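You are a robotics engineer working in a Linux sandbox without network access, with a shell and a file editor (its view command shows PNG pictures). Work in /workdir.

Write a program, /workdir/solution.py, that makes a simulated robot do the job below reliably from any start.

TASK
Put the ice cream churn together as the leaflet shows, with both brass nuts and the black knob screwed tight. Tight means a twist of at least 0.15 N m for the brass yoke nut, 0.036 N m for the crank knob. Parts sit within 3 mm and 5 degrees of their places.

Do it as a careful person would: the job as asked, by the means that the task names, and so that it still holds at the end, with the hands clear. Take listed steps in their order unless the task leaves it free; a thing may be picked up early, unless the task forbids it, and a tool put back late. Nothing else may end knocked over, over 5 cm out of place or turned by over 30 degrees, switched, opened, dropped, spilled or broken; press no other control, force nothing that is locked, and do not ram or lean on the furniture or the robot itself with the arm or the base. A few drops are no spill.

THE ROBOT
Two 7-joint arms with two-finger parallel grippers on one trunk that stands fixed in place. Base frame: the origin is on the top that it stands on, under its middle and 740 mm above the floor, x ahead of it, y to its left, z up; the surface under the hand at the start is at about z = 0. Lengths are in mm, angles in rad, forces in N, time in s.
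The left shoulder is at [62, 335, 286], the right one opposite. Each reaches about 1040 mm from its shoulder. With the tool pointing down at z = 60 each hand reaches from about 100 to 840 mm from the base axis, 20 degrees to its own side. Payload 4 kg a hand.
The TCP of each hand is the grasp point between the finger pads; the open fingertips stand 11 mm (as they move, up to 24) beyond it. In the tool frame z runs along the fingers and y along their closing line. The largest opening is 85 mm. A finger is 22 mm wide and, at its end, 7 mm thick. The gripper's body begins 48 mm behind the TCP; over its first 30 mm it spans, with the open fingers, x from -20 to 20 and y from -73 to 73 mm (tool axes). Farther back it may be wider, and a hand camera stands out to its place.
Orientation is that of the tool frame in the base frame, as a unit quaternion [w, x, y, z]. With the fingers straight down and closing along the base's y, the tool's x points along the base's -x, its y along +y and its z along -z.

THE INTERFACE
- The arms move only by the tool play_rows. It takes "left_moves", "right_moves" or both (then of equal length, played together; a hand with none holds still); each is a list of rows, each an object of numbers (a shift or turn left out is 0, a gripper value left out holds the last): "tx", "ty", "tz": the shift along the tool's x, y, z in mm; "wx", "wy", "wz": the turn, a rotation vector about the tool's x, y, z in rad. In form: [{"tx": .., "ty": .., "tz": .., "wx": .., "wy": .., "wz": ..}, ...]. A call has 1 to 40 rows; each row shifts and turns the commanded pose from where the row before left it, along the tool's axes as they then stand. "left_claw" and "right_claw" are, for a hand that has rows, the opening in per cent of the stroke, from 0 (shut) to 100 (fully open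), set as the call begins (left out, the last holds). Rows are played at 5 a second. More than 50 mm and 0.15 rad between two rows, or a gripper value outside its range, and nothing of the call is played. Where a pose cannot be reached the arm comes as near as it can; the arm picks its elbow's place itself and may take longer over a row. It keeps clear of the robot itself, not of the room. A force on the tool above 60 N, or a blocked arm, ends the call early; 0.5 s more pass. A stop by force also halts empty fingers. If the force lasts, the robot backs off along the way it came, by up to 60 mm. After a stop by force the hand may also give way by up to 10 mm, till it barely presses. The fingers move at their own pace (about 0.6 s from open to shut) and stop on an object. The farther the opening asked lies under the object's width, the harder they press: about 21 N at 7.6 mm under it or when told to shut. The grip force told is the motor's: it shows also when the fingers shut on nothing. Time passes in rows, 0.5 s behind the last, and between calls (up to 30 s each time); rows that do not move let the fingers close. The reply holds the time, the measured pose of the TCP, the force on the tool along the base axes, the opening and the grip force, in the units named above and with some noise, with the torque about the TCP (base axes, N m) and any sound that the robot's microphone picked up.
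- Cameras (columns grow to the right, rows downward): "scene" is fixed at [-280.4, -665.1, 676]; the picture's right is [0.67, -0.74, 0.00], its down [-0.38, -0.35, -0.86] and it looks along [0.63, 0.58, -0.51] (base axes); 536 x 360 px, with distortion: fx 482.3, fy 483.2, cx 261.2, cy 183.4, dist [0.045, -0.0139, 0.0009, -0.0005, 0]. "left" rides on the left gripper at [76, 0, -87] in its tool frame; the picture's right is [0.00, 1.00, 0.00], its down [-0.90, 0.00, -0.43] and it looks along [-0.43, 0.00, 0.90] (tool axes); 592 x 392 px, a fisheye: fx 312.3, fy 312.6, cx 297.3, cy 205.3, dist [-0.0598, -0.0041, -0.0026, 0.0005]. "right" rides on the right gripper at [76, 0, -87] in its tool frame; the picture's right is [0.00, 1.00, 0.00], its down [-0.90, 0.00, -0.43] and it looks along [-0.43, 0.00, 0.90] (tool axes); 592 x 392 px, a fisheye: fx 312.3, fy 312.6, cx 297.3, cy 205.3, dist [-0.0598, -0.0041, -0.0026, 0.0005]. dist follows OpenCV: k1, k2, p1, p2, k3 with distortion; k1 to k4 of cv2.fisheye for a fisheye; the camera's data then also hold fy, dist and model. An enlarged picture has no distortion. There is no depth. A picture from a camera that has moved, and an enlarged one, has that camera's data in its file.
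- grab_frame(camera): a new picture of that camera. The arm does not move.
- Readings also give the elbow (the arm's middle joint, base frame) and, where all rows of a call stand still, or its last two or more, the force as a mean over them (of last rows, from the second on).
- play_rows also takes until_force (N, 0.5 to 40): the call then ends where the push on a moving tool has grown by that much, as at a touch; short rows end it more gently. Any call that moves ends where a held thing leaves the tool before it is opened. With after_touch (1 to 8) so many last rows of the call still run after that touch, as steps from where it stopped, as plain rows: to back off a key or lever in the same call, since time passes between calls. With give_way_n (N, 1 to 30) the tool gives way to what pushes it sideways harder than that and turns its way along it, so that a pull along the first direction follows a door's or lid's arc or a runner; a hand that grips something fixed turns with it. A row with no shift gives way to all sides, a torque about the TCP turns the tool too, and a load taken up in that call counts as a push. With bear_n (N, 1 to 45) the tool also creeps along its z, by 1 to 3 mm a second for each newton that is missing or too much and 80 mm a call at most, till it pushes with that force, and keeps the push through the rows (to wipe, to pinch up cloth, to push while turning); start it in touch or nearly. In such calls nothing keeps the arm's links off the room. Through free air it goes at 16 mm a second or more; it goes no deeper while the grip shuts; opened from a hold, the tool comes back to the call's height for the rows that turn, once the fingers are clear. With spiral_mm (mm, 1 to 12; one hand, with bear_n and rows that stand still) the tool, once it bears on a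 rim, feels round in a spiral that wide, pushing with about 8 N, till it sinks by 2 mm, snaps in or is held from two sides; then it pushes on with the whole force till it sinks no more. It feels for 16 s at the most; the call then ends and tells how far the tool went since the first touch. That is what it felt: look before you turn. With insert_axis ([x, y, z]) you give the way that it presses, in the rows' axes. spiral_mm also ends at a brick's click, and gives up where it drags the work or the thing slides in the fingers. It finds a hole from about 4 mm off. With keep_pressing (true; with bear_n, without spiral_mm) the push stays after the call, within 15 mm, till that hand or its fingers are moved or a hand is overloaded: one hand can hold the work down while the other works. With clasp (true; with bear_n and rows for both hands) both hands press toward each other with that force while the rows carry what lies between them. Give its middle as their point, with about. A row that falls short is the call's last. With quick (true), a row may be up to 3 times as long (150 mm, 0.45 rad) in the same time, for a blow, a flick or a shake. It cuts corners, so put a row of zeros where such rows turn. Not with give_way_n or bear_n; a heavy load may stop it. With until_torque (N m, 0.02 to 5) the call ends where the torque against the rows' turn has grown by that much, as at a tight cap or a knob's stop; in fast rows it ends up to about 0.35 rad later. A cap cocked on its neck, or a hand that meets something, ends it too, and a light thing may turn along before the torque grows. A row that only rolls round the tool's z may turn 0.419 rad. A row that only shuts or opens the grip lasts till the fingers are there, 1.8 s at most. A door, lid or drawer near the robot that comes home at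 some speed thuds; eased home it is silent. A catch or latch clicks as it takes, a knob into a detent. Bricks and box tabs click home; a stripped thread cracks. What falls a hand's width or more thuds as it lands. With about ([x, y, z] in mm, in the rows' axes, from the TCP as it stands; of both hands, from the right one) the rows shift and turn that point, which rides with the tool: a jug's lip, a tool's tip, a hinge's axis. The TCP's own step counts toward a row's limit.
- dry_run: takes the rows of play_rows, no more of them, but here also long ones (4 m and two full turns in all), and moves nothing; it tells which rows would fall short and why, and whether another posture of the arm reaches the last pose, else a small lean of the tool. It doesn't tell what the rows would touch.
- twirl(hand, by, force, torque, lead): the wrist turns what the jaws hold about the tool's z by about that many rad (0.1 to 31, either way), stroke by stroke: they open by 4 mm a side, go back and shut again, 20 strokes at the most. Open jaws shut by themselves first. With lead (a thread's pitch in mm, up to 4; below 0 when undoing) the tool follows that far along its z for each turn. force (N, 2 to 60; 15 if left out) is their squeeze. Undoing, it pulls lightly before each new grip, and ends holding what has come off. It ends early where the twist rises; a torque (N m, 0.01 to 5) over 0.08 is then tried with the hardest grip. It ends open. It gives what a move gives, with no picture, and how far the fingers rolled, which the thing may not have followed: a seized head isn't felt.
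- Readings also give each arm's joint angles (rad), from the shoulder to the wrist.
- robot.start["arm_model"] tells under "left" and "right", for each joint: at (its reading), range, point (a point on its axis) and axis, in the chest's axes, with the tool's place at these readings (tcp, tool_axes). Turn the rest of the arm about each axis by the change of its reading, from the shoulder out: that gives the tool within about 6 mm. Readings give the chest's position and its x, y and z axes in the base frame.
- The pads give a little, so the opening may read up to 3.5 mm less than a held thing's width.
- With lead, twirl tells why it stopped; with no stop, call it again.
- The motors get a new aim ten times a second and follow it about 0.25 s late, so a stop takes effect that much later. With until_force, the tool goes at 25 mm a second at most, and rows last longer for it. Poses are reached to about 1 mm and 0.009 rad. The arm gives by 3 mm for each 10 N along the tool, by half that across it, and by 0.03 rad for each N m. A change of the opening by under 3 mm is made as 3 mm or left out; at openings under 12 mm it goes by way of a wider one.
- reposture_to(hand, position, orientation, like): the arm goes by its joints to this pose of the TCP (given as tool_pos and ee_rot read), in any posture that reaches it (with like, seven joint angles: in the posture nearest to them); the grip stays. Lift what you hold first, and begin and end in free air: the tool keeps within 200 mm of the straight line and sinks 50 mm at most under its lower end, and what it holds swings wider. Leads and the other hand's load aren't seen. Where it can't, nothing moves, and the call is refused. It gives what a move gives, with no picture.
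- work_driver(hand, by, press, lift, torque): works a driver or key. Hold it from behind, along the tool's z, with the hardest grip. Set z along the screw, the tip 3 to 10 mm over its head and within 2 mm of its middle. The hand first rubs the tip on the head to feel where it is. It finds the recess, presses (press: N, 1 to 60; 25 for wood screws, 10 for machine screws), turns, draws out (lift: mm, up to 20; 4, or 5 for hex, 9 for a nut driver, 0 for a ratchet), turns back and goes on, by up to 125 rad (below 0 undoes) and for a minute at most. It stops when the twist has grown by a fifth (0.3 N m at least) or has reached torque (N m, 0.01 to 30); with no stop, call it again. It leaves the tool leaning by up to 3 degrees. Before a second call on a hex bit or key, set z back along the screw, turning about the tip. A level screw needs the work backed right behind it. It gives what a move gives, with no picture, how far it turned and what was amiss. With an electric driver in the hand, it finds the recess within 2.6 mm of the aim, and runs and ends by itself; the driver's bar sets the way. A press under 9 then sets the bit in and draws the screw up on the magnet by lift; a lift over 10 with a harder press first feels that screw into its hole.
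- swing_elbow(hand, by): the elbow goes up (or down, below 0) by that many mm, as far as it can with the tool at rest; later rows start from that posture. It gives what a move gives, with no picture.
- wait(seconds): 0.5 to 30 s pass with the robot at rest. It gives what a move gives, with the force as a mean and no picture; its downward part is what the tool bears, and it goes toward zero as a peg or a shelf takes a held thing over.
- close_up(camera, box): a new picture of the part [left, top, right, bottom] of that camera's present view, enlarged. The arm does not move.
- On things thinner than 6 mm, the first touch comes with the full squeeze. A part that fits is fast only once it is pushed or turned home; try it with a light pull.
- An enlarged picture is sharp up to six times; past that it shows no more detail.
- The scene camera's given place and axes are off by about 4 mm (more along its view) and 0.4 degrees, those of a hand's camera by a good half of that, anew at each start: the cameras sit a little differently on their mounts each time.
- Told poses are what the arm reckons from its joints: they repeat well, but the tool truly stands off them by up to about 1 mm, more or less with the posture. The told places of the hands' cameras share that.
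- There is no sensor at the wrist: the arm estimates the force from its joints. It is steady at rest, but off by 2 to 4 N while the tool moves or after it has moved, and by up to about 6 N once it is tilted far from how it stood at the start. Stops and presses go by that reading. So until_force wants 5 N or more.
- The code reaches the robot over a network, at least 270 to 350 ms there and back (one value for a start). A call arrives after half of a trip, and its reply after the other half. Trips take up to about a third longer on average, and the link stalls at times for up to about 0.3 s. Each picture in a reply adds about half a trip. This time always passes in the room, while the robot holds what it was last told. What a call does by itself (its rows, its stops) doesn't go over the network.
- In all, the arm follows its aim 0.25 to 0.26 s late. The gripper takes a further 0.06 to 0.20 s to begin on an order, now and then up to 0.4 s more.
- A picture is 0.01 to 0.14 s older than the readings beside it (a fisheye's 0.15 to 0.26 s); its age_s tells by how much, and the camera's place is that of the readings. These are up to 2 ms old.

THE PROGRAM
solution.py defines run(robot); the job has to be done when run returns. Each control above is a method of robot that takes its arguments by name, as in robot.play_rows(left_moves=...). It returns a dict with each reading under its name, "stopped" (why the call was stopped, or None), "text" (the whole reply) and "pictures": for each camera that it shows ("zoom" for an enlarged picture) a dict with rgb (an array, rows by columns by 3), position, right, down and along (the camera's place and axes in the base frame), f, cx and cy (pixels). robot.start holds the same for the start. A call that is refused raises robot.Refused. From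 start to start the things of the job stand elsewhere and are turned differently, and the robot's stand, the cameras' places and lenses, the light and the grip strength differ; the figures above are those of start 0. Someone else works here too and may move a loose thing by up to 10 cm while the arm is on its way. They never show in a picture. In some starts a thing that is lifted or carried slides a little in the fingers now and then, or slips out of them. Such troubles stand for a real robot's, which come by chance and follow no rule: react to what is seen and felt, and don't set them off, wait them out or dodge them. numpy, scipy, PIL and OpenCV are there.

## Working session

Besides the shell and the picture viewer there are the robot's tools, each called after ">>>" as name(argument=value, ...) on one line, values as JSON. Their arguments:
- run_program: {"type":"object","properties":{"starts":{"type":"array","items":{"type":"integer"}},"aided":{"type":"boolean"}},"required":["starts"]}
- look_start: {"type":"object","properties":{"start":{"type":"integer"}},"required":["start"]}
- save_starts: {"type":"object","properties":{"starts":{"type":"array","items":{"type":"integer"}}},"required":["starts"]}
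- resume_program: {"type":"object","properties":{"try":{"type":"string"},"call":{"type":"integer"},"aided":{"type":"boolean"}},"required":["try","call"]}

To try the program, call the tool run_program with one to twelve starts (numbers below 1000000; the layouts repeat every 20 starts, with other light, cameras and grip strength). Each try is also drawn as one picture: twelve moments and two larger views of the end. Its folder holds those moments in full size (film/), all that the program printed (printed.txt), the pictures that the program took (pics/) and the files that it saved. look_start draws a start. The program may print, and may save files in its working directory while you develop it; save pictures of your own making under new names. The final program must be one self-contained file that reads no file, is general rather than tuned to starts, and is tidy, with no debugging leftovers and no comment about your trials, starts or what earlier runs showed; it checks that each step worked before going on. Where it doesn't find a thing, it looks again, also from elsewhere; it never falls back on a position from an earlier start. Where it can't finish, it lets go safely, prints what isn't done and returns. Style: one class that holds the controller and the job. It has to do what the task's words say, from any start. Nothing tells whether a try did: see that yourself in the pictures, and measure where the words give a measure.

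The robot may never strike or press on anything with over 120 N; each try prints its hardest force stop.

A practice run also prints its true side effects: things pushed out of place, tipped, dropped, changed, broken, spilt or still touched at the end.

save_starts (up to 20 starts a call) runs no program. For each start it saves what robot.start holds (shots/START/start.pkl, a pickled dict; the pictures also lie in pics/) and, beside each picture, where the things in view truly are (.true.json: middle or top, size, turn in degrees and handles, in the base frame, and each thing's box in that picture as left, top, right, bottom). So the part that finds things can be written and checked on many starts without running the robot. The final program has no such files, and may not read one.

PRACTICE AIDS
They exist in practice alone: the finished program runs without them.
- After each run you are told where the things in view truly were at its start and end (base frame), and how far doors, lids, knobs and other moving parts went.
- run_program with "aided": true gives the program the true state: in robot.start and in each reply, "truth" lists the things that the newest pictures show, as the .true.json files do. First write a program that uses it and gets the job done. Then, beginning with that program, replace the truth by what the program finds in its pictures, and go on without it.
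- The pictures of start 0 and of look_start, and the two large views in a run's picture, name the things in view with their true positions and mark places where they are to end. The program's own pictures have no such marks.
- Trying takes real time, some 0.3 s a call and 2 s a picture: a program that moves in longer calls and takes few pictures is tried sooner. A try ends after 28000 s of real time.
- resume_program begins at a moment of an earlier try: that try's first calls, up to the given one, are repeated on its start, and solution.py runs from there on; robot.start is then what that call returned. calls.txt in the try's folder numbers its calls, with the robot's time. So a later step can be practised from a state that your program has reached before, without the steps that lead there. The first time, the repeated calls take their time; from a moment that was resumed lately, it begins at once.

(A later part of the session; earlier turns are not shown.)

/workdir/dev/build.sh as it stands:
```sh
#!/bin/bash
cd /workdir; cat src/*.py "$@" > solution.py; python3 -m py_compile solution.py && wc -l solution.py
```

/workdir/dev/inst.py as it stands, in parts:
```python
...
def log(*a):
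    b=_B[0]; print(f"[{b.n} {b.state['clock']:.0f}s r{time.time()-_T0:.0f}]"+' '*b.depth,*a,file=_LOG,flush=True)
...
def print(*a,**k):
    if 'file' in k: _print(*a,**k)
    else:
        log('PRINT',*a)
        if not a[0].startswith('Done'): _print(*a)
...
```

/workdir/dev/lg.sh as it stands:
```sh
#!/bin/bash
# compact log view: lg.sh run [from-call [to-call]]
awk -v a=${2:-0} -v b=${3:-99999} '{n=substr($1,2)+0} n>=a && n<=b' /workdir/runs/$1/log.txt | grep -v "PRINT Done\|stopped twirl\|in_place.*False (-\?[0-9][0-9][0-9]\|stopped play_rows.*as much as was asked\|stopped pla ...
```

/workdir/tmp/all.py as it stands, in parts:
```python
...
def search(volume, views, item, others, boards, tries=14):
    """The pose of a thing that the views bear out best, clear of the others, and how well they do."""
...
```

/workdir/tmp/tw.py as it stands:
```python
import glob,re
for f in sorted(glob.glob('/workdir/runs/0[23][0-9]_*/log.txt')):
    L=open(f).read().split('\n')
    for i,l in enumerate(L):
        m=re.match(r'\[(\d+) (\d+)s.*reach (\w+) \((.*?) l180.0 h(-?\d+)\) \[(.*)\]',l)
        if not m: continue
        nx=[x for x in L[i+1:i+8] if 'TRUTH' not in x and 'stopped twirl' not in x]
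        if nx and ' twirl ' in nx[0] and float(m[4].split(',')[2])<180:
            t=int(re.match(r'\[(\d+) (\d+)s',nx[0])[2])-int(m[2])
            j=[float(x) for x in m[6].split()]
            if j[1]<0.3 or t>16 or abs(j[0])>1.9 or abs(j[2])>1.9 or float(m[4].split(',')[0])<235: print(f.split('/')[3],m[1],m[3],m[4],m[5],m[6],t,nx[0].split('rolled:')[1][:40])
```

>>> run_program(starts=[9,26,23,31,37,30], aided=true)

```text
start 9: the program ran to its end; ended at 2327 s after 1107 calls; force stops 0; side effects: none; picture: runs/040_start9/film.png
truly, at the start (base frame, mm): ice cream pail middle [279.0, 62.0, 72.0], turned 156.0 degrees; cream can middle [370.0, 380.0, 63.0], turned -92.0 degrees; ice cream dasher middle [153.0, 233.0, 92.0], turned -157.0 degrees; can cover middle [192.0, 328.0, 21.0], turned -150.0 degrees; churn yoke middle [246.0, -287.0, 23.0], turned 173.0 degrees; ice cream crank middle [351.0, -80.0, 30.0], turned -172.0 degrees; brass yoke nut middle [268.0, 263.0, 18.0], turned 95.0 degrees; brass yoke nut middle [262.0, -174.0, 18.0], turned -41.0 degrees; crank knob middle [164.0, -211.0, 24.0], turned -69.0 degrees; churn leaflet middle [515.0, 60.0, 133.0], turned -90.0 degrees; right churn board middle [253.0, -180.0, 5.0], turned -88.0 degrees; left churn board middle [262.0, 291.0, 5.0], turned -93.0 degrees
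truly, at the end (base frame, mm): ice cream pail middle [279.0, 62.0, 72.0], turned 154.0 degrees; cream can middle [279.0, 62.0, 68.0], turned -83.0 degrees; ice cream dasher middle [278.0, 62.0, 102.0], turned 59.0 degrees; can cover middle [278.0, 63.0, 128.0], turned -128.0 degrees; churn yoke middle [278.0, 63.0, 142.0], turned 154.0 degrees; ice cream crank middle [290.0, 87.0, 180.0], turned 64.0 degrees; brass yoke nut middle [200.0, 100.0, 138.0], turned 70.0 degrees; brass yoke nut middle [359.0, 24.0, 138.0], turned -12.0 degrees; crank knob middle [278.0, 62.0, 186.0], turned -91.0 degrees; small yellow t-shirt middle [383.0, 530.0, 38.0], its own corners (two of the hem, then the upper outer ends) [[383.0, 518.0, 27.0], [397.0, 536.0, 5.0], [324.0, 552.0, 5.0], [465.0, 570.0, 7.0]], the middle of its top edge [390.0, 591.0, 5.0], 18% lying open; ironing basket middle [380.0, 537.0, 23.0], turned 0.0 degrees
Setback: the cover slipped out of the fingers.
The churn is put together.
calls 1107 clock 2326.5 real 1415

start 26: the program ran to its end; ended at 2495 s after 1147 calls; force stops 0; side effects: none; picture: runs/040_start26/film.png
truly, at the start (base frame, mm): ice cream pail middle [353.0, 65.0, 72.0], turned -177.0 degrees; cream can middle [546.0, 335.0, 28.0], turned -80.0 degrees; ice cream dasher middle [379.0, 373.0, 92.0], turned 33.0 degrees; can cover middle [261.0, 236.0, 21.0], turned -100.0 degrees; churn yoke middle [430.0, -248.0, 23.0], turned -24.0 degrees; ice cream crank middle [391.0, -136.0, 30.0], turned 0.0 degrees; brass yoke nut middle [337.0, 276.0, 18.0], turned 129.0 degrees; brass yoke nut middle [281.0, -153.0, 18.0], turned 168.0 degrees; crank knob middle [362.0, -21.0, 15.0], turned -165.0 degrees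; left churn board middle [355.0, 295.0, 5.0], turned -90.0 degrees; churn leaflet middle [615.0, 60.0, 133.0], turned -90.0 degrees; right churn board middle [352.0, -166.0, 5.0], turned -90.0 degrees; small yellow t-shirt middle [483.0, 529.0, 38.0], its own corners (two of the hem, then the upper outer ends) [[483.0, 518.0, 27.0], [497.0, 536.0, 5.0], [424.0, 552.0, 5.0], [565.0, 570.0, 7.0]], the middle of its top edge [490.0, 591.0, 5.0], 18% lying open
truly, at the end (base frame, mm): ice cream pail middle [353.0, 65.0, 72.0], turned -177.0 degrees; cream can middle [354.0, 65.0, 68.0], turned -88.0 degrees; ice cream dasher middle [353.0, 64.0, 102.0], turned 86.0 degrees; can cover middle [353.0, 64.0, 128.0], turned -114.0 degrees; churn yoke middle [353.0, 64.0, 142.0], turned 3.0 degrees; ice cream crank middle [351.0, 91.0, 180.0], turned 93.0 degrees; brass yoke nut middle [265.0, 61.0, 138.0], turned 13.0 degrees; brass yoke nut middle [441.0, 69.0, 138.0], turned 123.0 degrees; crank knob middle [353.0, 64.0, 186.0], turned -21.0 degrees; small yellow t-shirt middle [483.0, 529.0, 38.0], its own corners (two of the hem, then the upper outer ends) [[483.0, 518.0, 27.0], [497.0, 536.0, 5.0], [424.0, 552.0, 5.0], [565.0, 570.0, 7.0]], the middle of its top edge [490.0, 591.0, 5.0], 18% lying open; ironing basket middle [480.0, 537.0, 23.0], turned 0.0 degrees
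The churn is put together.
calls 1147 clock 2494.7 real 1491

start 23: the program ran to its end; ended at 2343 s after 1096 calls; force stops 0; side effects: none; picture: runs/040_start23/film.png
truly, at the start (base frame, mm): ice cream pail middle [322.0, 132.0, 72.0], turned 12.0 degrees; cream can middle [536.0, 450.0, 29.0], turned 96.0 degrees; ice cream dasher middle [396.0, 314.0, 92.0], turned -124.0 degrees; can cover middle [250.0, 402.0, 21.0], turned -130.0 degrees; churn yoke middle [345.0, -176.0, 27.0], turned 2.0 degrees; ice cream crank middle [402.0, -15.0, 30.0], turned 9.0 degrees; brass yoke nut middle [268.0, 256.0, 18.0], turned -139.0 degrees; brass yoke nut middle [291.0, -47.0, 18.0], turned -111.0 degrees; crank knob middle [280.0, -108.0, 24.0], turned -88.0 degrees; right churn board middle [340.0, -116.0, 5.0], turned -88.0 degrees; churn leaflet middle [599.0, 134.0, 133.0], turned -89.0 degrees; left churn board middle [355.0, 345.0, 5.0], turned -90.0 degrees
truly, at the end (base frame, mm): ice cream pail middle [322.0, 132.0, 72.0], turned 11.0 degrees; cream can middle [321.0, 132.0, 68.0], turned 45.0 degrees; ice cream dasher middle [320.0, 133.0, 102.0], turned 6.0 degrees; can cover middle [321.0, 132.0, 128.0], turned -138.0 degrees; churn yoke middle [321.0, 132.0, 142.0], turned 11.0 degrees; ice cream crank middle [315.0, 159.0, 180.0], turned 101.0 degrees; brass yoke nut middle [408.0, 150.0, 138.0], turned 159.0 degrees; brass yoke nut middle [236.0, 115.0, 138.0], turned 155.0 degrees; crank knob middle [320.0, 133.0, 186.0], turned 168.0 degrees; small yellow t-shirt middle [483.0, 580.0, 38.0], its own corners (two of the hem, then the upper outer ends) [[484.0, 568.0, 27.0], [497.0, 586.0, 5.0], [424.0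, 602.0, 5.0], [565.0, 620.0, 7.0]], the middle of its top edge [490.0, 641.0, 5.0], 18% lying open; ironing basket middle [480.0, 587.0, 23.0], turned 0.0 degrees
The churn is put together.
calls 1096 clock 2342.3 real 1445

start 31: the program ran to its end; ended at 2269 s after 1048 calls; force stops 0; side effects: none; picture: runs/040_start31/film.png
truly, at the start (base frame, mm): ice cream pail middle [330.0, 49.0, 72.0], turned -178.0 degrees; cream can middle [537.0, 354.0, 28.0], turned -82.0 degrees; ice cream dasher middle [458.0, 230.0, 92.0], turned 62.0 degrees; can cover middle [265.0, 243.0, 21.0], turned -171.0 degrees; churn yoke middle [426.0, -237.0, 23.0], turned -19.0 degrees; ice cream crank middle [473.0, -117.0, 29.0], turned -52.0 degrees; brass yoke nut middle [345.0, 258.0, 18.0], turned 39.0 degrees; brass yoke nut middle [281.0, -210.0, 18.0], turned -145.0 degrees; crank knob middle [262.0, -150.0, 24.0], turned 114.0 degrees; right churn board middle [355.0, -175.0, 5.0], turned -90.0 degrees; left churn board middle [355.0, 295.0, 5.0], turned -90.0 degrees; churn leaflet middle [616.0, 82.0, 133.0], turned -90.0 degrees
truly, at the end (base frame, mm): ice cream pail middle [329.0, 49.0, 72.0], turned -178.0 degrees; cream can middle [329.0, 49.0, 68.0], turned 154.0 degrees; ice cream dasher middle [329.0, 50.0, 102.0], turned -5.0 degrees; can cover middle [329.0, 49.0, 128.0], turned -172.0 degrees; churn yoke middle [329.0, 49.0, 142.0], turned 2.0 degrees; ice cream crank middle [330.0, 23.0, 180.0], turned -88.0 degrees; brass yoke nut middle [417.0, 53.0, 138.0], turned -76.0 degrees; brass yoke nut middle [241.0, 46.0, 138.0], turned 97.0 degrees; crank knob middle [329.0, 50.0, 186.0], turned 151.0 degrees; small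 yellow t-shirt middle [483.0, 530.0, 38.0], its own corners (two of the hem, then the upper outer ends) [[483.0, 518.0, 27.0], [497.0, 536.0, 5.0], [424.0, 552.0, 5.0], [565.0, 570.0, 7.0]], the middle of its top edge [490.0, 591.0, 5.0], 18% lying open; ironing basket middle [480.0, 537.0, 23.0], turned 0.0 degrees
The churn is put together.
calls 1048 clock 2268.4 real 1393

start 37: the program ran to its end; ended at 2554 s after 1133 calls; force stops 0; side effects: none; picture: runs/040_start37/film.png
truly, at the start (base frame, mm): ice cream pail middle [305.0, 135.0, 72.0], turned 173.0 degrees; cream can middle [453.0, 415.0, 63.0], turned -55.0 degrees; ice cream dasher middle [412.0, 312.0, 92.0], turned 84.0 degrees; can cover middle [335.0, 415.0, 21.0], turned -179.0 degrees; churn yoke middle [444.0, -208.0, 23.0], turned -34.0 degrees; ice cream crank middle [470.0, -81.0, 30.0], turned -13.0 degrees; brass yoke nut middle [292.0, 352.0, 18.0], turned 85.0 degrees; brass yoke nut middle [277.0, -100.0, 18.0], turned -45.0 degrees; crank knob middle [383.0, 48.0, 13.0], turned 48.0 degrees; right churn board middle [355.0, -125.0, 5.0], turned -90.0 degrees; churn leaflet middle [620.0, 106.0, 133.0], turned -91.0 degrees; left churn board middle [355.0, 345.0, 5.0], turned -90.0 degrees; small yellow t-shirt middle [483.0, 580.0, 38.0], its own corners (two of the hem, then the upper outer ends) [[483.0, 568.0, 27.0], [497.0, 586.0, 5.0], [424.0, 602.0, 5.0], [565.0, 620.0, 7.0]], the middle of its top edge [490.0, 641.0, 5.0], 18% lying open
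truly, at the end (base frame, mm): ice cream pail middle [307.0, 134.0, 72.0], turned 171.0 degrees; cream can middle [307.0, 135.0, 68.0], turned -53.0 degrees; ice cream dasher middle [307.0, 134.0, 102.0], turned 162.0 degrees; can cover middle [307.0, 134.0, 128.0], turned 174.0 degrees; churn yoke middle [307.0, 134.0, 142.0], turned -9.0 degrees; ice cream crank middle [312.0, 160.0, 180.0], turned 80.0 degrees; brass yoke nut middle [220.0, 148.0, 138.0], turned 49.0 degrees; brass yoke nut middle [394.0, 121.0, 138.0], turned 9.0 degrees; crank knob middle [307.0, 134.0, 186.0], turned -179.0 degrees; small yellow t-shirt middle [483.0, 580.0, 38.0], its own corners (two of the hem, then the upper outer ends) [[483.0, 568.0, 27.0], [497.0, 586.0, 5.0], [424.0, 602.0, 5.0], [565.0, 620.0, 7.0]], the middle of its top edge [490.0, 641.0, 5.0], 18% lying open; ironing basket middle [480.0, 587.0, 23.0], turned 0.0 degrees
The churn is put together.
calls 1133 clock 2553.8 real 1539

start 30: the program ran to its end; ended at 2235 s after 1027 calls; force stops 0; side effects: none; picture: runs/040_start30/film.png
truly, at the start (base frame, mm): ice cream pail middle [234.0, 101.0, 72.0], turned -95.0 degrees; cream can middle [334.0, 424.0, 63.0], turned 0.0 degrees; ice cream dasher middle [385.0, 255.0, 92.0], turned 78.0 degrees; can cover middle [181.0, 405.0, 18.0], turned 81.0 degrees; churn yoke middle [362.0, -205.0, 23.0], turned 1.0 degrees; ice cream crank middle [367.0, -97.0, 30.0], turned -4.0 degrees; brass yoke nut middle [270.0, 249.0, 18.0], turned -104.0 degrees; brass yoke nut middle [281.0, -51.0, 18.0], turned -176.0 degrees; crank knob middle [285.0, -120.0, 24.0], turned 120.0 degrees; churn leaflet middle [561.0, 53.0, 133.0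], turned -88.0 degrees; left churn board middle [305.0, 345.0, 5.0], turned -90.0 degrees; right churn board middle [305.0, -125.0, 5.0], turned -90.0 degrees; small yellow t-shirt middle [433.0, 579.0, 38.0], its own corners (two of the hem, then the upper outer ends) [[433.0, 568.0, 27.0], [447.0, 586.0, 5.0], [374.0, 602.0, 5.0], [515.0, 620.0, 7.0]], the middle of its top edge [440.0, 641.0, 5.0], 18% lying open; ironing basket middle [430.0, 587.0, 23.0], turned 0.0 degrees
truly, at the end (base frame, mm): ice cream pail middle [234.0, 101.0, 72.0], turned -96.0 degrees; cream can middle [234.0, 101.0, 68.0], turned -2.0 degrees; ice cream dasher middle [233.0, 100.0, 102.0], turned 75.0 degrees; can cover middle [234.0, 101.0, 128.0], turned 71.0 degrees; churn yoke middle [234.0, 101.0, 142.0], turned 85.0 degrees; ice cream crank middle [260.0, 97.0, 180.0], turned -6.0 degrees; brass yoke nut middle [242.0, 189.0, 138.0], turned 119.0 degrees; brass yoke nut middle [225.0, 13.0, 138.0], turned 132.0 degrees; crank knob middle [233.0, 100.0, 186.0], turned -98.0 degrees; small yellow t-shirt middle [433.0, 579.0, 38.0], its own corners (two of the hem, then the upper outer ends) [[433.0, 568.0, 27.0], [447.0, 586.0, 5.0], [374.0, 602.0, 5.0], [515.0, 620.0, 7.0]], the middle of its top edge [440.0, 641.0, 5.0], 18% lying open; ironing basket middle [430.0, 587.0, 23.0], turned 0.0 degrees
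The churn is put together.
calls 1027 clock 2235.2 real 1378
```

```bash
cd /workdir; cp -r src tmp/src_v4; for r in runs/040_*; do echo "== $r reposture $(grep -c 'reposture ->' $r/log.txt) refused $(grep -c REFUSED $r/log.txt) wound $(grep -c wound $r/log.txt) dry $(grep -c ' dry ' $r/log.txt) spin $(grep -c ' spin_down ' $r/log.txt) survey $(grep -c ' survey' $r/log.txt) setdown $(grep -c ' set_down' $r/log.txt)"; grep "!!\|SOUND\|REACH\|NO PLAN\|spiral\|blocked\|its limit\|still_there.*False\|follow_pail False" $r/log.txt | cut -c1-200; done; python3 tmp/tw.py | grep ^040
```

```text
== runs/040_start23 reposture 7 refused 0 wound 8 dry 3 spin 2 survey 1 setdown 1
== runs/040_start26 reposture 3 refused 0 wound 2 dry 1 spin 2 survey 1 setdown 3
== runs/040_start30 reposture 6 refused 0 wound 5 dry 1 spin 2 survey 1 setdown 0
[254 442s r344]  reach NO PLAN None
== runs/040_start31 reposture 5 refused 0 wound 2 dry 1 spin 2 survey 1 setdown 1
[651 1229s r730]  stopped play_rows stopped in row 2 (left hand): it sank and bears again, or is held from two sides; the commanded pose is now the measured one {'bear_n': 6, 'spiral_mm': 3, 'insert_a
== runs/040_start37 reposture 3 refused 0 wound 4 dry 3 spin 3 survey 1 setdown 1
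== runs/040_start9 reposture 6 refused 0 wound 3 dry 2 spin 2 survey 2 setdown 0
[254 426s r330]  reach NO PLAN None
[285 486s r353]  !! insert the cover slipped out of the fingers
[356 583s r399]  reach NO PLAN None
```

```bash
cd /workdir; grep -h "measure ->" runs/040_*/log.txt runs/039_*/log.txt | python3 -c "
import sys,re,numpy as np,collections
d=collections.defaultdict(list)
for l in sys.stdin:
    m=re.search(r'measure -> (.*?) \(([-\d.]+),([-\d.]+),([-\d.]+) l([\d.]+).*?\) ([\d.]+) err\[(.*?)\]',l)
    if m:
        n=m[1].split()[-1]; z=float(m[4]); mounted=z>100 or (n in('can','dasher') and 12<z<22 and float(m[5])<5)
        d[n,mounted].append([float(m[6]),*map(float,m[7].split())])
for k,v in sorted(d.items()):
    v=np.array(v); print(k,len(v),'score min %.2f'%v[:,0].min(),'xy max %.1f'%np.hypot(v[:,1],v[:,2]).max(),'z %.1f..%.1f'%(v[:,3].min(),v[:,3].max()))
"; grep -h "in_place -> .* True" runs/040_*/log.txt runs/039_*/log.txt | python3 -c "
import sys,re,numpy as np,collections
d=collections.defaultdict(list)
for l in sys.stdin:
    m=re.search(r'in_place -> (.*?) True \(([-\d.]+),([-\d.]+),([-\d.]+) l([\d.]+)',l)
    n=m[1].split()[-1]; x=abs(float(m[2]))-(88.1 if n=='nut' else 0)
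    d[n].append([np.hypot(x,float(m[3])),float(m[4]),float(m[5])])
for k,v in d.items():
    v=np.array(v); print(k,len(v),'off max %.1f'%v[:,0].max(),'z %.1f..%.1f'%(v[:,1].min(),v[:,1].max()),'lean max',v[:,2].max())
"; grep -h "look_in_hand ->" runs/040_*/log.txt runs/039_*/log.txt | awk '{for(i=1;i<=NF;i++) if($i=="change" && $(i+1)>3) print}' | cut -c1-170
```

```text
('can', False) 16 score min 0.31 xy max 3.9 z 0.0..1.6
('can', True) 11 score min 0.81 xy max 2.4 z 0.1..0.5
('cover', False) 14 score min 0.08 xy max 72.2 z -0.3..0.0
('cover', True) 11 score min 0.80 xy max 1.4 z 0.3..0.6
('crank', False) 11 score min 0.51 xy max 2.3 z -0.3..0.6
('crank', True) 30 score min 0.41 xy max 2.8 z -0.7..0.5
('dasher', False) 14 score min 0.51 xy max 1.4 z -0.5..0.7
('dasher', True) 11 score min 0.49 xy max 2.1 z -0.5..-0.1
('knob', False) 14 score min 0.34 xy max 2.5 z -0.5..0.6
('knob', True) 20 score min 0.78 xy max 1.9 z -0.1..0.4
('nut', False) 24 score min 0.18 xy max 2.4 z -0.5..-0.5
('nut', True) 90 score min 0.55 xy max 3.1 z -0.3..1.3
('yoke', False) 11 score min 0.68 xy max 1.8 z -0.5..0.3
('yoke', True) 11 score min 0.69 xy max 3.0 z -0.2..-0.0
can 11 off max 0.9 z 14.1..14.5 lean max 0.1
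dasher 11 off max 2.4 z 18.0..18.4 lean max 0.6
cover 11 off max 1.5 z 116.3..116.6 lean max 0.0
yoke 11 off max 1.3 z 124.3..124.5 lean max 0.1
nut 90 off max 0.7 z 129.8..136.7 lean max 0.0
crank 10 off max 1.4 z 160.0..161.6 lean max 5.9
knob 20 off max 2.0 z 171.4..175.9 lean max 0.1
[233 421s r334]  look_in_hand -> change 4.0 score 0.85 first 0.84 (322.0,132.8,162.6 l1.6 h-18) err[0.5 0.1 0.6] ttilt2 tyaw47.0 w 57.3
[438 767s r505]  look_in_hand -> change 4.7 score 0.76 first 0.75 (321.8,132.1,183.0 l1.8 h11) err[ 1.3  0.3 -0.5] ttilt1 tyaw11.0 w 49.2
[462 762s r487]  look_in_hand -> change 13.2 score 0.80 first 0.24 (280.3,62.1,171.3 l0.6 h156) err[-0.8  0.2 -0.2] ttilt1 tyaw156.0 w 49.2
[364 611s r462]  look_in_hand -> change 3.2 score 0.71 first 0.71 (159.2,54.2,183.3 l1.8 h83) err[ 0.4  0.8 -0.3] ttilt1 tyaw84.0 w 49.3
[848 1726s r1123]  look_in_hand -> change 11.3 score 0.53 first 0.39 (159.9,52.5,202.2 l9.2 h93) err[ 0.2 -0.3  0.8] ttilt9 tyaw93.0 w 23.9
[293 511s r418]   look_in_hand -> change 9.2 score 0.68 first 0.58 (455.8,-357.7,16.8 l0.9 h35) err[-0.9  0.9 -0.7] ttilt1 tyaw-145.0 w 8.9
[474 807s r558]  look_in_hand -> change 6.4 score 0.87 first 0.59 (278.2,61.3,197.5 l0.1 h-1) err[-0.8  0.3  0.5] ttilt0 tyaw-149.0 w 21.8
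```

```bash
cd /workdir; for f in runs/0*/log.txt; do grep -H -B3 -A12 "!! .*slipped" $f | grep "held thing\|slipped out\|measure ->\|pick ->\|search.*err" | grep -v PRINT | sed 's/runs\///; s/log.txt//; s/ r[0-9]*\]/]/; s/; the commanded.*//' | cut -c1-150 | head -12; done | head -90
```

```text
025_start5/-[241 427s] pick -> True w 23.9 ag 0.90
025_start5/-[243 429s]  stopped play_rows stopped in row 5 (left hand): the held thing left the tool
025_start5/:[244 430s]  !! insert the cover slipped out of the fingers
025_start5/-[297 503s]   search cover (301.7,308.0,8.7 l0.2 h-1) 1.23 err[ 0.7  0.9 -0.3] ttilt0 tyaw-171.0
025_start5/-[312 533s]  measure -> cover (301.0,307.5,9.0 l0.0 h-1) 0.73 err[0.  0.5 0. ] ttilt0 tyaw-171.0
025_start5/-[320 553s] pick -> True w 23.9 ag 0.89
025_start5/-[735 1520s] pick -> True w 23.9 ag 0.61
025_start5/-[737 1522s]  stopped play_rows stopped in row 4 (right hand): the held thing left the tool
025_start5/:[738 1524s]  !! insert the crank slipped out of the fingers
025_start5/-[789 1582s]   search crank (458.3,-183.8,8.9 l0.3 h89) 0.87 err[ 0.9 -0.5  0.1] ttilt0 tyaw89.0
025_start5/-[806 1625s]  measure -> crank (458.2,-183.2,9.0 l0.0 h89) 0.63 err[0.7 0.2 0. ] ttilt0 tyaw89.0
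025_start5/-[814 1644s] pick -> True w 23.9 ag 0.65
026_start7/-[277 459s]  stopped play_rows stopped in row 4 (left hand): the held thing left the tool
026_start7/:[278 460s]  !! insert the cover slipped out of the fingers
026_start7/-[344 558s]   search cover (132.5,259.0,-1.1 l0.9 h0) 1.04 err[ 1.4  0.1 -1.1] ttilt0 tyaw106.0
026_start7/-[364 598s]  measure -> cover (130.9,258.8,0.0 l0.0 h1) 0.67 err[-0.1 -0.2  0. ] ttilt0 tyaw106.0
027_start13/-[253 459s]  stopped play_rows stopped in row 5 (right hand): the held thing left the tool
027_start13/:[254 460s]  !! set_down the dasher slipped out of the fingers
027_start13/-[318 546s]   search dasher (373.8,337.8,30.8 l90.1 h-59) 0.71 err[-1.3  0.   2.7] ttilt90 tyaw121.0
027_start13/-[336 589s]  measure -> dasher (372.8,337.6,27.8 l89.8 h-60) 0.52 err[-2.3 -0.2  0. ] ttilt90 tyaw121.0
027_start13/-[347 620s] pick -> False w 37.3 ag 0.57
028_start11/-[390 656s] pick -> True w 49.1 ag 0.77
028_start11/-[392 658s]  stopped play_rows stopped in row 5 (right hand): the held thing left the tool
028_start11/:[393 659s]  !! insert the yoke slipped out of the fingers
028_start11/-[457 739s]   search yoke (427.5,-227.6,6.2 l3.2 h159) 0.88 err[ 0.5 -0.9  0.6] ttilt3 tyaw-21.0
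028_start11/-[478 782s]  measure -> yoke (427.5,-227.0,5.5 l3.1 h159) 0.67 err[ 0.4 -0.4 -0.1] ttilt3 tyaw-21.0
028_start11/-[486 801s] pick -> True w 49.1 ag 0.72
028_start11/-[694 1241s] pick -> True w 26.4 ag 0.65
028_start11/-[696 1244s]  stopped play_rows stopped in row 7 (left hand): the held thing left the tool
028_start11/:[697 1245s]  !! insert the second nut slipped out of the fingers
028_start11/-[764 1327s]   search second nut (347.6,268.5,13.4 l20.8 h-2) 0.73 err[1.7 0.4 1.4] ttilt39 tyaw11.0
028_start11/-[782 1357s]  measure -> second nut (346.6,267.8,11.5 l19.3 h-2) 0.35 err[ 1.   0.1 -0.5] ttilt39 tyaw11.0
028_start11/-[782 1357s]   search second nut (346.2,264.2,29.9 l175.5 h-180) 0.64 err[ 0.9 -0.7  1.4] ttilt39 tyaw11.0
030_start11/-[267 442s] pick -> True w 8.8 ag 0.59
030_start11/-[269 445s]  stopped play_rows stopped in row 5 (left hand): the held thing left the tool
030_start11/:[270 446s]  !! insert the dasher slipped out of the fingers
030_start11/-[336 528s]   search dasher (459.5,227.4,10.2 l0.4 h62) 0.56 err[ 0.9 -0.8  0.7] ttilt0 tyaw63.0
030_start11/-[354 570s]  measure -> dasher (458.6,227.6,9.0 l0.0 h63) 0.56 err[ 0.6 -0.4 -0.5] ttilt0 tyaw63.0
030_start9/-[286 487s]  stopped play_rows stopped in row 9 (right hand): the held thing left the tool
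030_start9/:[287 489s]  !! insert the cover slipped out of the fingers
030_start9/-[351 571s]   search cover (183.9,318.3,9.9 l0.2 h0) 1.19 err[0.8 0.3 0.9] ttilt0 tyaw-146.0
030_start9/-[372 604s]  measure -> cover (183.3,318.1,9.0 l0.0 h0) 0.80 err[0.3 0.1 0. ] ttilt0 tyaw-146.0
035_start16/-[813 1598s] pick -> False w 20.8 ag 0.68
035_start16/-[818 1614s]  stopped play_rows stopped in row 5 (right hand): the held thing left the tool
035_start16/:[819 1615s]  !! set_down the crank slipped out of the fingers
035_start16/-[883 1692s]   search crank (509.6,-338.1,12.3 l85.2 h-171) 0.92 err[-0.8 -0.9 -0. ] ttilt85 tyaw-171.0
035_start16/-[904 1735s]  measure -> crank (509.7,-337.9,13.1 l84.7 h-171) 0.68 err[-0.7 -0.6  0.3] ttilt85 tyaw-171.0
035_start16/-[913 1758s] pick -> False w 20.4 ag 0.77
035_start9/-[212 357s]  stopped play_rows stopped in row 9 (left hand): the held thing left the tool
035_start9/:[213 358s]  !! insert the dasher slipped out of the fingers
035_start9/-[280 447s]   search dasher (153.0,233.5,10.3 l0.2 h21) 0.73 err[-0.1 -0.1  0.8] ttilt0 tyaw-159.0
035_start9/-[303 494s]  measure -> dasher (153.0,234.1,9.0 l0.0 h21) 0.56 err[-0.   0.1 -0.5] ttilt0 tyaw-159.0
039_start9/-[148 257s]  stopped play_rows stopped in row 1 (left hand): the held thing left the tool
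039_start9/:[149 258s]  !! insert the can slipped out of the fingers
039_start9/-[215 343s]   search can (278.7,61.1,12.9 l0.6 h-1) 0.83 err[-0.1 -0.4 -1.1] ttilt0 tyaw-69.0
039_start9/-[233 380s]  measure -> can (279.1,62.3,14.1 l0.1 h-1) 0.81 err[0.1 0.3 0.1] ttilt0 tyaw-69.0
040_start9/-[282 483s] pick -> True w 23.7 ag 0.85
040_start9/-[284 485s]  stopped play_rows stopped in row 5 (right hand): the held thing left the tool
040_start9/:[285 486s]  !! insert the cover slipped out of the fingers
040_start9/-[349 568s]   search cover (192.0,331.0,9.4 l0.2 h-0) 1.19 err[1.  0.1 0.4] ttilt0 tyaw-137.0
040_start9/-[370 599s]  measure -> cover (191.4,331.1,9.0 l0.0 h-0) 0.79 err[0.4 0.2 0. ] ttilt0 tyaw-137.0
040_start9/-[380 620s] pick -> True w 24.1 ag 0.88
```

```bash
cd /workdir; dev/build.sh; awk 'length>120 {print FILENAME":"FNR": "length}' src/*.py; python3 -m pyflakes solution.py 2>&1 | head; python3 - <<'EOF'
import ast,re
s=open('/workdir/solution.py').read(); t=ast.parse(s)
for n in ast.walk(t):
    if isinstance(n,ast.FunctionDef):
        if len(re.findall(r'\b'+n.name+r'\b',s))<2: print('unused',n.name)
        args=[a.arg for a in n.args.args]; names={x.id for x in ast.walk(n) if isinstance(x,ast.Name) and isinstance(x.ctx,ast.Load)}
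        st={x.id for x in ast.walk(n) if isinstance(x,ast.Name) and isinstance(x.ctx,ast.Store)}
        for a in [*args,*st]:
            if a not in names and a not in('_','self'): print('unused in',n.name,a)
for n in t.body:
    if isinstance(n,ast.Assign):
        for x in ast.walk(n.targets[0]):
            if isinstance(x,ast.Name) and len(re.findall(r'\b'+x.id+r'\b',s))<2: print('unused const',x.id)
EOF
grep -n "#" src/*.py | grep -v "# -----"
```

```text
1855 solution.py
src/e_plan.py:125: 122
src/f_job.py:422: 126
src/f_job.py:476: 127
src/f_job.py:561: 121
src/f_job.py:573: 121
src/f_job.py:667: 132
src/f_job.py:875: 128
python3.13: No module named pyflakes
unused run
unused __init__
src/d_arm.py:12:    limits[:6:2] = np.minimum(limits[:6:2], 2.4)    # more roll than this leads into dead ends
src/f_job.py:5:# For each part: the height of its foot when it is put in place, and when it first meets the churn.
src/f_job.py:723:            jerky = max(0, 0.5 - np.abs(joints[0, :, 1]).min())    # an upright upper arm turns unevenly
src/f_job.py:733:            self.park(plan.hand)    # with its elbow by the trunk, an arm does not turn truly
```

```bash
cd /workdir; W=200 dev/lg.sh 039_start9 230 480 | grep -v "search\|wound\|reposture" | head -60
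```

```text
[233 380s]  measure -> can (279.1,62.3,14.1 l0.1 h-1) 0.81 err[0.1 0.3 0.1] t0 y-69.0
[233 380s]  contrast 0.415
[233 380s]  contrast 0.577
[233 380s]  contrast 0.514
[233 380s] in_place -> can True (-0.2,-0.2,14.1 l0.1 h23)
[233 380s] STEP 3 mount ('dasher',)
[233 380s] locate dasher
[252 410s]  measure -> dasher (152.9,232.8,9.0 l0.0 h23) 0.53 err[-0.1 -0.1 -0.5] t0 y-157.0
[252 410s] pick dasher
[260 434s]  reach right (152.9,232.9,188.9 l180.0 h-37) pitch 0 direct True open 25 w 8.9 [-1.4 -0.9 -2.2  1.2 -0.7  1.4 -1.6]
[265 440s] pick -> True w 8.9 ag 0.62
[265 440s] insert dasher
[270 451s]  reach right (279.0,62.2,308.8 l180.0 h-32) [-1.5 -0.5 -2.2  1.4 -0.4  1.4 -1.2]
[277 458s]  sight_seat -> (278.4,61.8,18.0 l0.0 h-1) [278.4  61.8  18. ] [('0.86', '(278.5,61.8,14.3 l0.1 h-1)')]
[279 459s]  look_in_hand -> change 1.7 score 0.61 first 0.60 (279.1,60.9,162.3 l0.1 h30) err[ 0.3 -0.1  0.8] t0 y-150.0 w 8.9
[283 488s]  spiral the right tool went since the first touch: [2.5, 0.2, -0.5]
[286 493s]  set_down
[291 510s]   reach right (459.3,-359.2,171.1 l179.8 h-31) [-2.6 -0.6 -2.1  1.9 -0.6  1.1  0.1]
[293 511s]   look_in_hand -> change 9.2 score 0.68 first 0.58 (455.8,-357.7,16.8 l0.9 h35) err[-0.9  0.9 -0.7] t1 y-145.0 w 8.9
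[296 518s]   let_go dasher (459.8,-360.7,-0.7 l0.2 h30) F [-1.1, -0.1, -0.4]
[298 521s]  !! insert the dasher did not go home
[298 521s]     best agreement 0.68
[298 521s] PRINT Setback: the dasher did not go home.
[298 521s] locate dasher
[317 548s]  measure -> dasher (459.4,-360.8,0.0 l0.0 h30) 0.58 err[ 0.4  0.2 -0.5] t0 y-150.0
[317 548s] pick dasher
[325 568s]  reach right (459.3,-360.9,179.9 l180.0 h-24) pitch 0 direct True open 25 w 8.9 [-0.4  0.4 -0.4  1.8  0.2  0.9 -0.5]
[330 574s] pick -> True w 8.9 ag 0.63
[330 574s] insert dasher
[335 587s]  reach right (278.4,61.8,308.8 l180.0 h-25) [ 0.6  0.4 -0.7  1.4  0.3  1.4 -1.8]
[342 594s]  sight_seat -> (278.3,61.8,18.0 l0.0 h-1) [278.3  61.8  18. ] [('0.86', '(278.5,61.7,14.0 l0.1 h-1)')]
[344 596s]  look_in_hand -> change 0.6 score 0.60 first 0.60 (280.1,62.2,164.6 l0.4 h29) err[-0.3 -0.3  0.1] t0 y-151.0 w 8.9
[347 608s]  let_go dasher (278.3,60.9,18.4 l0.3 h29) F [0.3, -1.7, 0.7]
[349 610s] locate dasher
[368 632s]  measure -> dasher (278.5,60.6,18.3 l0.0 h28) 0.54 err[-0.5 -0.4 -0.2] t0 y-151.0
[368 632s] in_place -> dasher True (0.4,-1.3,18.3 l0.0 h52)
[368 632s] STEP 4 mount ('cover',)
[368 632s] locate cover
[378 656s]  reach NO PLAN None
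[393 672s]  measure -> cover (191.8,328.9,9.0 l0.0 h0) 0.80 err[-0.2  0.9  0. ] t0 y-150.0
[393 672s] pick cover
[402 704s]  TRUTH moved can cover [192.0, 328.0, 21.0] -> [212.0, 261.0, 21.0] tilt 0
[402 704s]  reach right (204.0,322.0,81.7 l165.0 h-29) pitch -15 direct True open 40 w 24 [ 1.   1.1 -0.7  0.9  0.4  1.2 -2. ]
[404 706s]  !! pick the cover is no longer where it was
[404 706s]     best agreement 0.21
[404 706s] PRINT Setback: the cover is no longer where it was.
[404 706s] locate cover
[414 721s]  reach NO PLAN None
[429 738s]  measure -> cover (191.5,330.2,9.0 l0.0 h0) 0.08 err[-20.5  69.2   0. ] t0 y-153.0
[429 738s]  take_stock -> gone ['cover']
[448 757s]  measure -> cover (212.5,261.0,9.0 l0.0 h1) 0.82 err[ 0.5 -0.   0. ] t0 y-153.0
[448 757s] pick cover
[455 783s]  reach right (212.5,261.0,81.5 l180.0 h-35) pitch 0 direct True open 40 w 24 [ 1.   1.1 -0.8  1.1  0.7  1.2 -2.3]
[460 789s] pick -> True w 22.6 ag 0.86
[460 789s] insert cover
[465 798s]  reach right (278.3,61.8,240.5 l180.0 h-37) [ 0.4  0.6 -1.   1.6  0.5  1.3 -2.2]
[472 805s]  sight_seat -> (278.4,61.9,116.0 l0.0 h-1) [278.4  60.5 183.9] [('0.80', '(278.5,61.9,14.8 l0.0 h-1)'), ('0.63', '(278.6,60.2,18.9 l0.1 h26)')]
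[474 807s]  look_in_hand -> change 6.4 score 0.87 first 0.59 (278.2,61.3,197.5 l0.1 h-1) err[-0.8  0.3  0.5] t0 y-149.0 w 21.8
[477 811s]  look_in_hand -> change 0.2 score 0.87 first 0.86 (278.1,61.5,199.1 l0.1 h-1) err[-0.9  0.5  0.1] t0 y-149.0 w 21.8
[480 819s]  let_go cover (278.8,61.5,116.0 l0.3 h-0) F [-0.7, 1.1, -1.7]
```

```bash
cd /workdir; cat > tmp/el.py <<'EOF'
import glob,re,sys,numpy as np
for f in sorted(glob.glob('/workdir/runs/%s*/log.txt'%sys.argv[1])):
    n=0
    for l in open(f):
        m=re.match(r'\[(\d+) .*(reach|wound) (\w+) (.*)\[(.*)\]',l)
        if not m: continue
        j=[float(x) for x in m[5].split()]; s=1 if m[3]=='left' else -1
        az=-s*j[0]; e=np.array([60,s*332])+421*np.sin(j[1])*np.array([np.cos(az),np.sin(az)])
        d=np.hypot(e[0]+100,e[1]); n+=1
        if d<200 or (j[1]<-0.2 and m[2]=='reach'): print(f.split('/')[3],'%.0f'%d,e.round(),re.sub(r' r\d+\] *','] ',l.strip())[:140])
EOF
python3 tmp/el.py 040; echo; python3 tmp/el.py 039 | grep -v wound | head -30
```

```text
040_start23 669 [158. 618.] [350 619s] reach left (263.5,408.1,81.7 l165.0 h-155) pitch 15 direct True open 40 w 24 [ 1.9 -0.8  2.   2.3  0.8  0.9  2.2]
040_start23 541 [242. 418.] [360 634s] reach left (326.4,133.5,241.9 l165.0 h-159) [ 2.7 -0.5  1.9  1.9  0.3  1.2  1.9]
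040_start23 696 [254. 599.] [667 1268s] reach left (285.9,274.3,66.5 l150.0 h-133) pitch 30 direct True open 43 w 27.2 [ 2.2 -0.9  2.1  2.2  0.5  0.8  1.9]
040_start23 669 [394. 451.] [677 1284s] reach left (416.3,150.7,191.2 l150.0 h-166) [ 2.8 -1.   1.9  1.5  0.4  1.5  2. ]
040_start26 155 [ 49. -43.] [152 284s] reach left (416.0,-393.9,124.4 l120.0 h-57) [ 1.6  1.1  0.7  1.5  0.4 -0.4 -1. ]
040_start26 131 [-39. 116.] [772 1566s] wound left [ 2.   0.6  1.7  1.9 -0.6  1.4 -1.7]
040_start30 101 [-77.  98.] [523 984s] wound left [ 2.1  0.7  1.8  1.9 -0.7  1.5 -1.8]
040_start30 141 [-80. 140.] [552 1052s] wound left [ 2.2  0.6  1.7  1.9 -0.6  1.4 -1.9]
040_start31 168 [-42. 158.] [774 1554s] wound left [ 2.1  0.5  1.7  1.9 -0.5  1.3 -1.9]

039_start21 167 [-32. 152.] [150 268s] reach left (212.8,7.5,267.3 l180.0 h-88) [-1.1 -0.5 -1.7  1.8 -0.5  1.3  1. ]
039_start21 99 [ -9. -38.] [359 624s] reach right (215.2,7.9,220.3 l165.0 h-161) [ 1.8  0.8  1.5  1.7 -0.8  1.7 -3. ]
039_start21 202 [ 99. -33.] [464 808s] reach right (260.0,-160.4,69.5 l165.0 h-139) pitch 15 direct True open 43 w 27.2 [-1.7 -0.8 -2.   2.2 -0.8  1.  -2.2]
039_start21 273 [  76. -209.] [476 832s] reach right (133.0,-21.2,190.7 l165.0 h-166) [-1.7 -0.3 -2.6  2.  -0.4  1.1  2.6]
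039_start21 99 [-128.   95.] [517 902s] reach left (129.7,-21.7,182.5 l180.0 h30) [-0.9 -0.8 -1.6  2.  -0.8  1.3 -0.9]
039_start21 99 [-128.   95.] [830 1653s] reach left (129.5,-21.2,158.0 l180.0 h34) [-0.9 -0.8 -1.7  2.  -0.8  1.2 -1. ]
039_start21 101 [-77. -98.] [936 1860s] reach right (211.2,4.8,228.4 l180.0 h-151) [ 2.1  0.7  1.6  1.9 -0.7  1.4 -3. ]
039_start21 118 [18.  5.] [1041 2037s] reach left (125.1,-43.3,207.4 l115.0 h-150) [ 1.7  0.9 -0.3  1.5  0.8  1.9  0.4]
039_start28 229 [-65. 226.] [148 270s] reach left (160.2,55.0,267.3 l180.0 h-92) [-0.7 -0.4 -1.4  2.  -0.4  1.3  1. ]
039_start28 140 [33. 42.] [593 1150s] reach right (185.8,-113.2,69.5 l165.0 h175) pitch 15 direct True open 43 w 27.2 [-1.5 -1.1 -1.6  2.3 -1.1  1.5 -2.6]
039_start28 105 [ -87. -104.] [603 1169s] reach right (150.0,-28.0,190.7 l165.0 h-100) [-1.  -0.7 -1.8  1.8 -0.6  1.4 -2.3]
039_start28 105 [ -87. -104.] [952 1906s] reach right (160.4,55.8,210.6 l180.0 h30) [-1.  -0.7 -1.8  1.8 -0.7  1.3 -0.1]
039_start28 136 [ -68. -132.] [1018 2288s] reach right (160.1,55.2,208.6 l180.0 h-0) [-1.  -0.6 -1.8  1.8 -0.7  1.3 -0.6]
039_start32 133 [ -26. -110.] [951 1900s] reach right (192.6,87.6,210.7 l180.0 h30) [-1.2 -0.6 -2.   1.7 -0.6  1.2 -0.1]
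039_start32 100 [-38. -79.] [1016 2273s] reach right (192.9,87.3,208.7 l180.0 h-30) [-1.2 -0.7 -1.8  1.7 -0.7  1.3 -1.1]
039_start9 104 [ 4. -7.] [260 434s] reach right (152.9,232.9,188.9 l180.0 h-37) pitch 0 direct True open 25 w 8.9 [-1.4 -0.9 -2.2  1.2 -0.7  1.4 -1.6]
039_start9 196 [  46. -131.] [270 451s] reach right (279.0,62.2,308.8 l180.0 h-32) [-1.5 -0.5 -2.2  1.4 -0.4  1.4 -1.2]
039_start9 420 [ 264. -209.] [291 510s] reach right (459.3,-359.2,171.1 l179.8 h-31) [-2.6 -0.6 -2.1  1.9 -0.6  1.1  0.1]
039_start9 187 [ 72. -73.] [527 896s] reach left (248.7,-286.8,75.6 l176.8 h-7) pitch 0 direct True open 66 w 49.5 [-1.6 -1.3 -1.9  0.9 -1.2  1.6 -0.6]
039_start9 141 [ -4. 103.] [537 914s] reach left (278.6,61.9,219.1 l180.0 h-24) [-1.3 -0.6 -1.6  1.9 -0.7  1.3  0.3]
039_start9 71 [-49. -51.] [890 1709s] reach right (200.6,100.1,158.5 l180.0 h-10) [-1.2 -0.8 -2.   1.7 -0.8  1.2 -0.7]
039_start9 112 [-13. -71.] [923 1796s] reach right (202.7,122.4,158.4 l180.0 h-20) [-1.3 -0.7 -2.1  1.6 -0.7  1.2 -1. ]
039_start9 89 [-21. -41.] [963 1904s] reach right (213.6,144.4,159.0 l180.0 h-31) [-1.3 -0.8 -2.1  1.5 -0.7  1.3 -1.2]
039_start9 104 [ 4. -7.] [1003 2012s] reach right (221.4,157.7,158.8 l180.0 h-38) [-1.4 -0.9 -2.   1.5 -0.8  1.3 -1.3]
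039_start9 104 [ 4. -7.] [1043 2113s] reach right (234.1,173.4,159.1 l180.0 h-47) [-1.4 -0.9 -2.   1.4 -0.8  1.4 -1.4]
```

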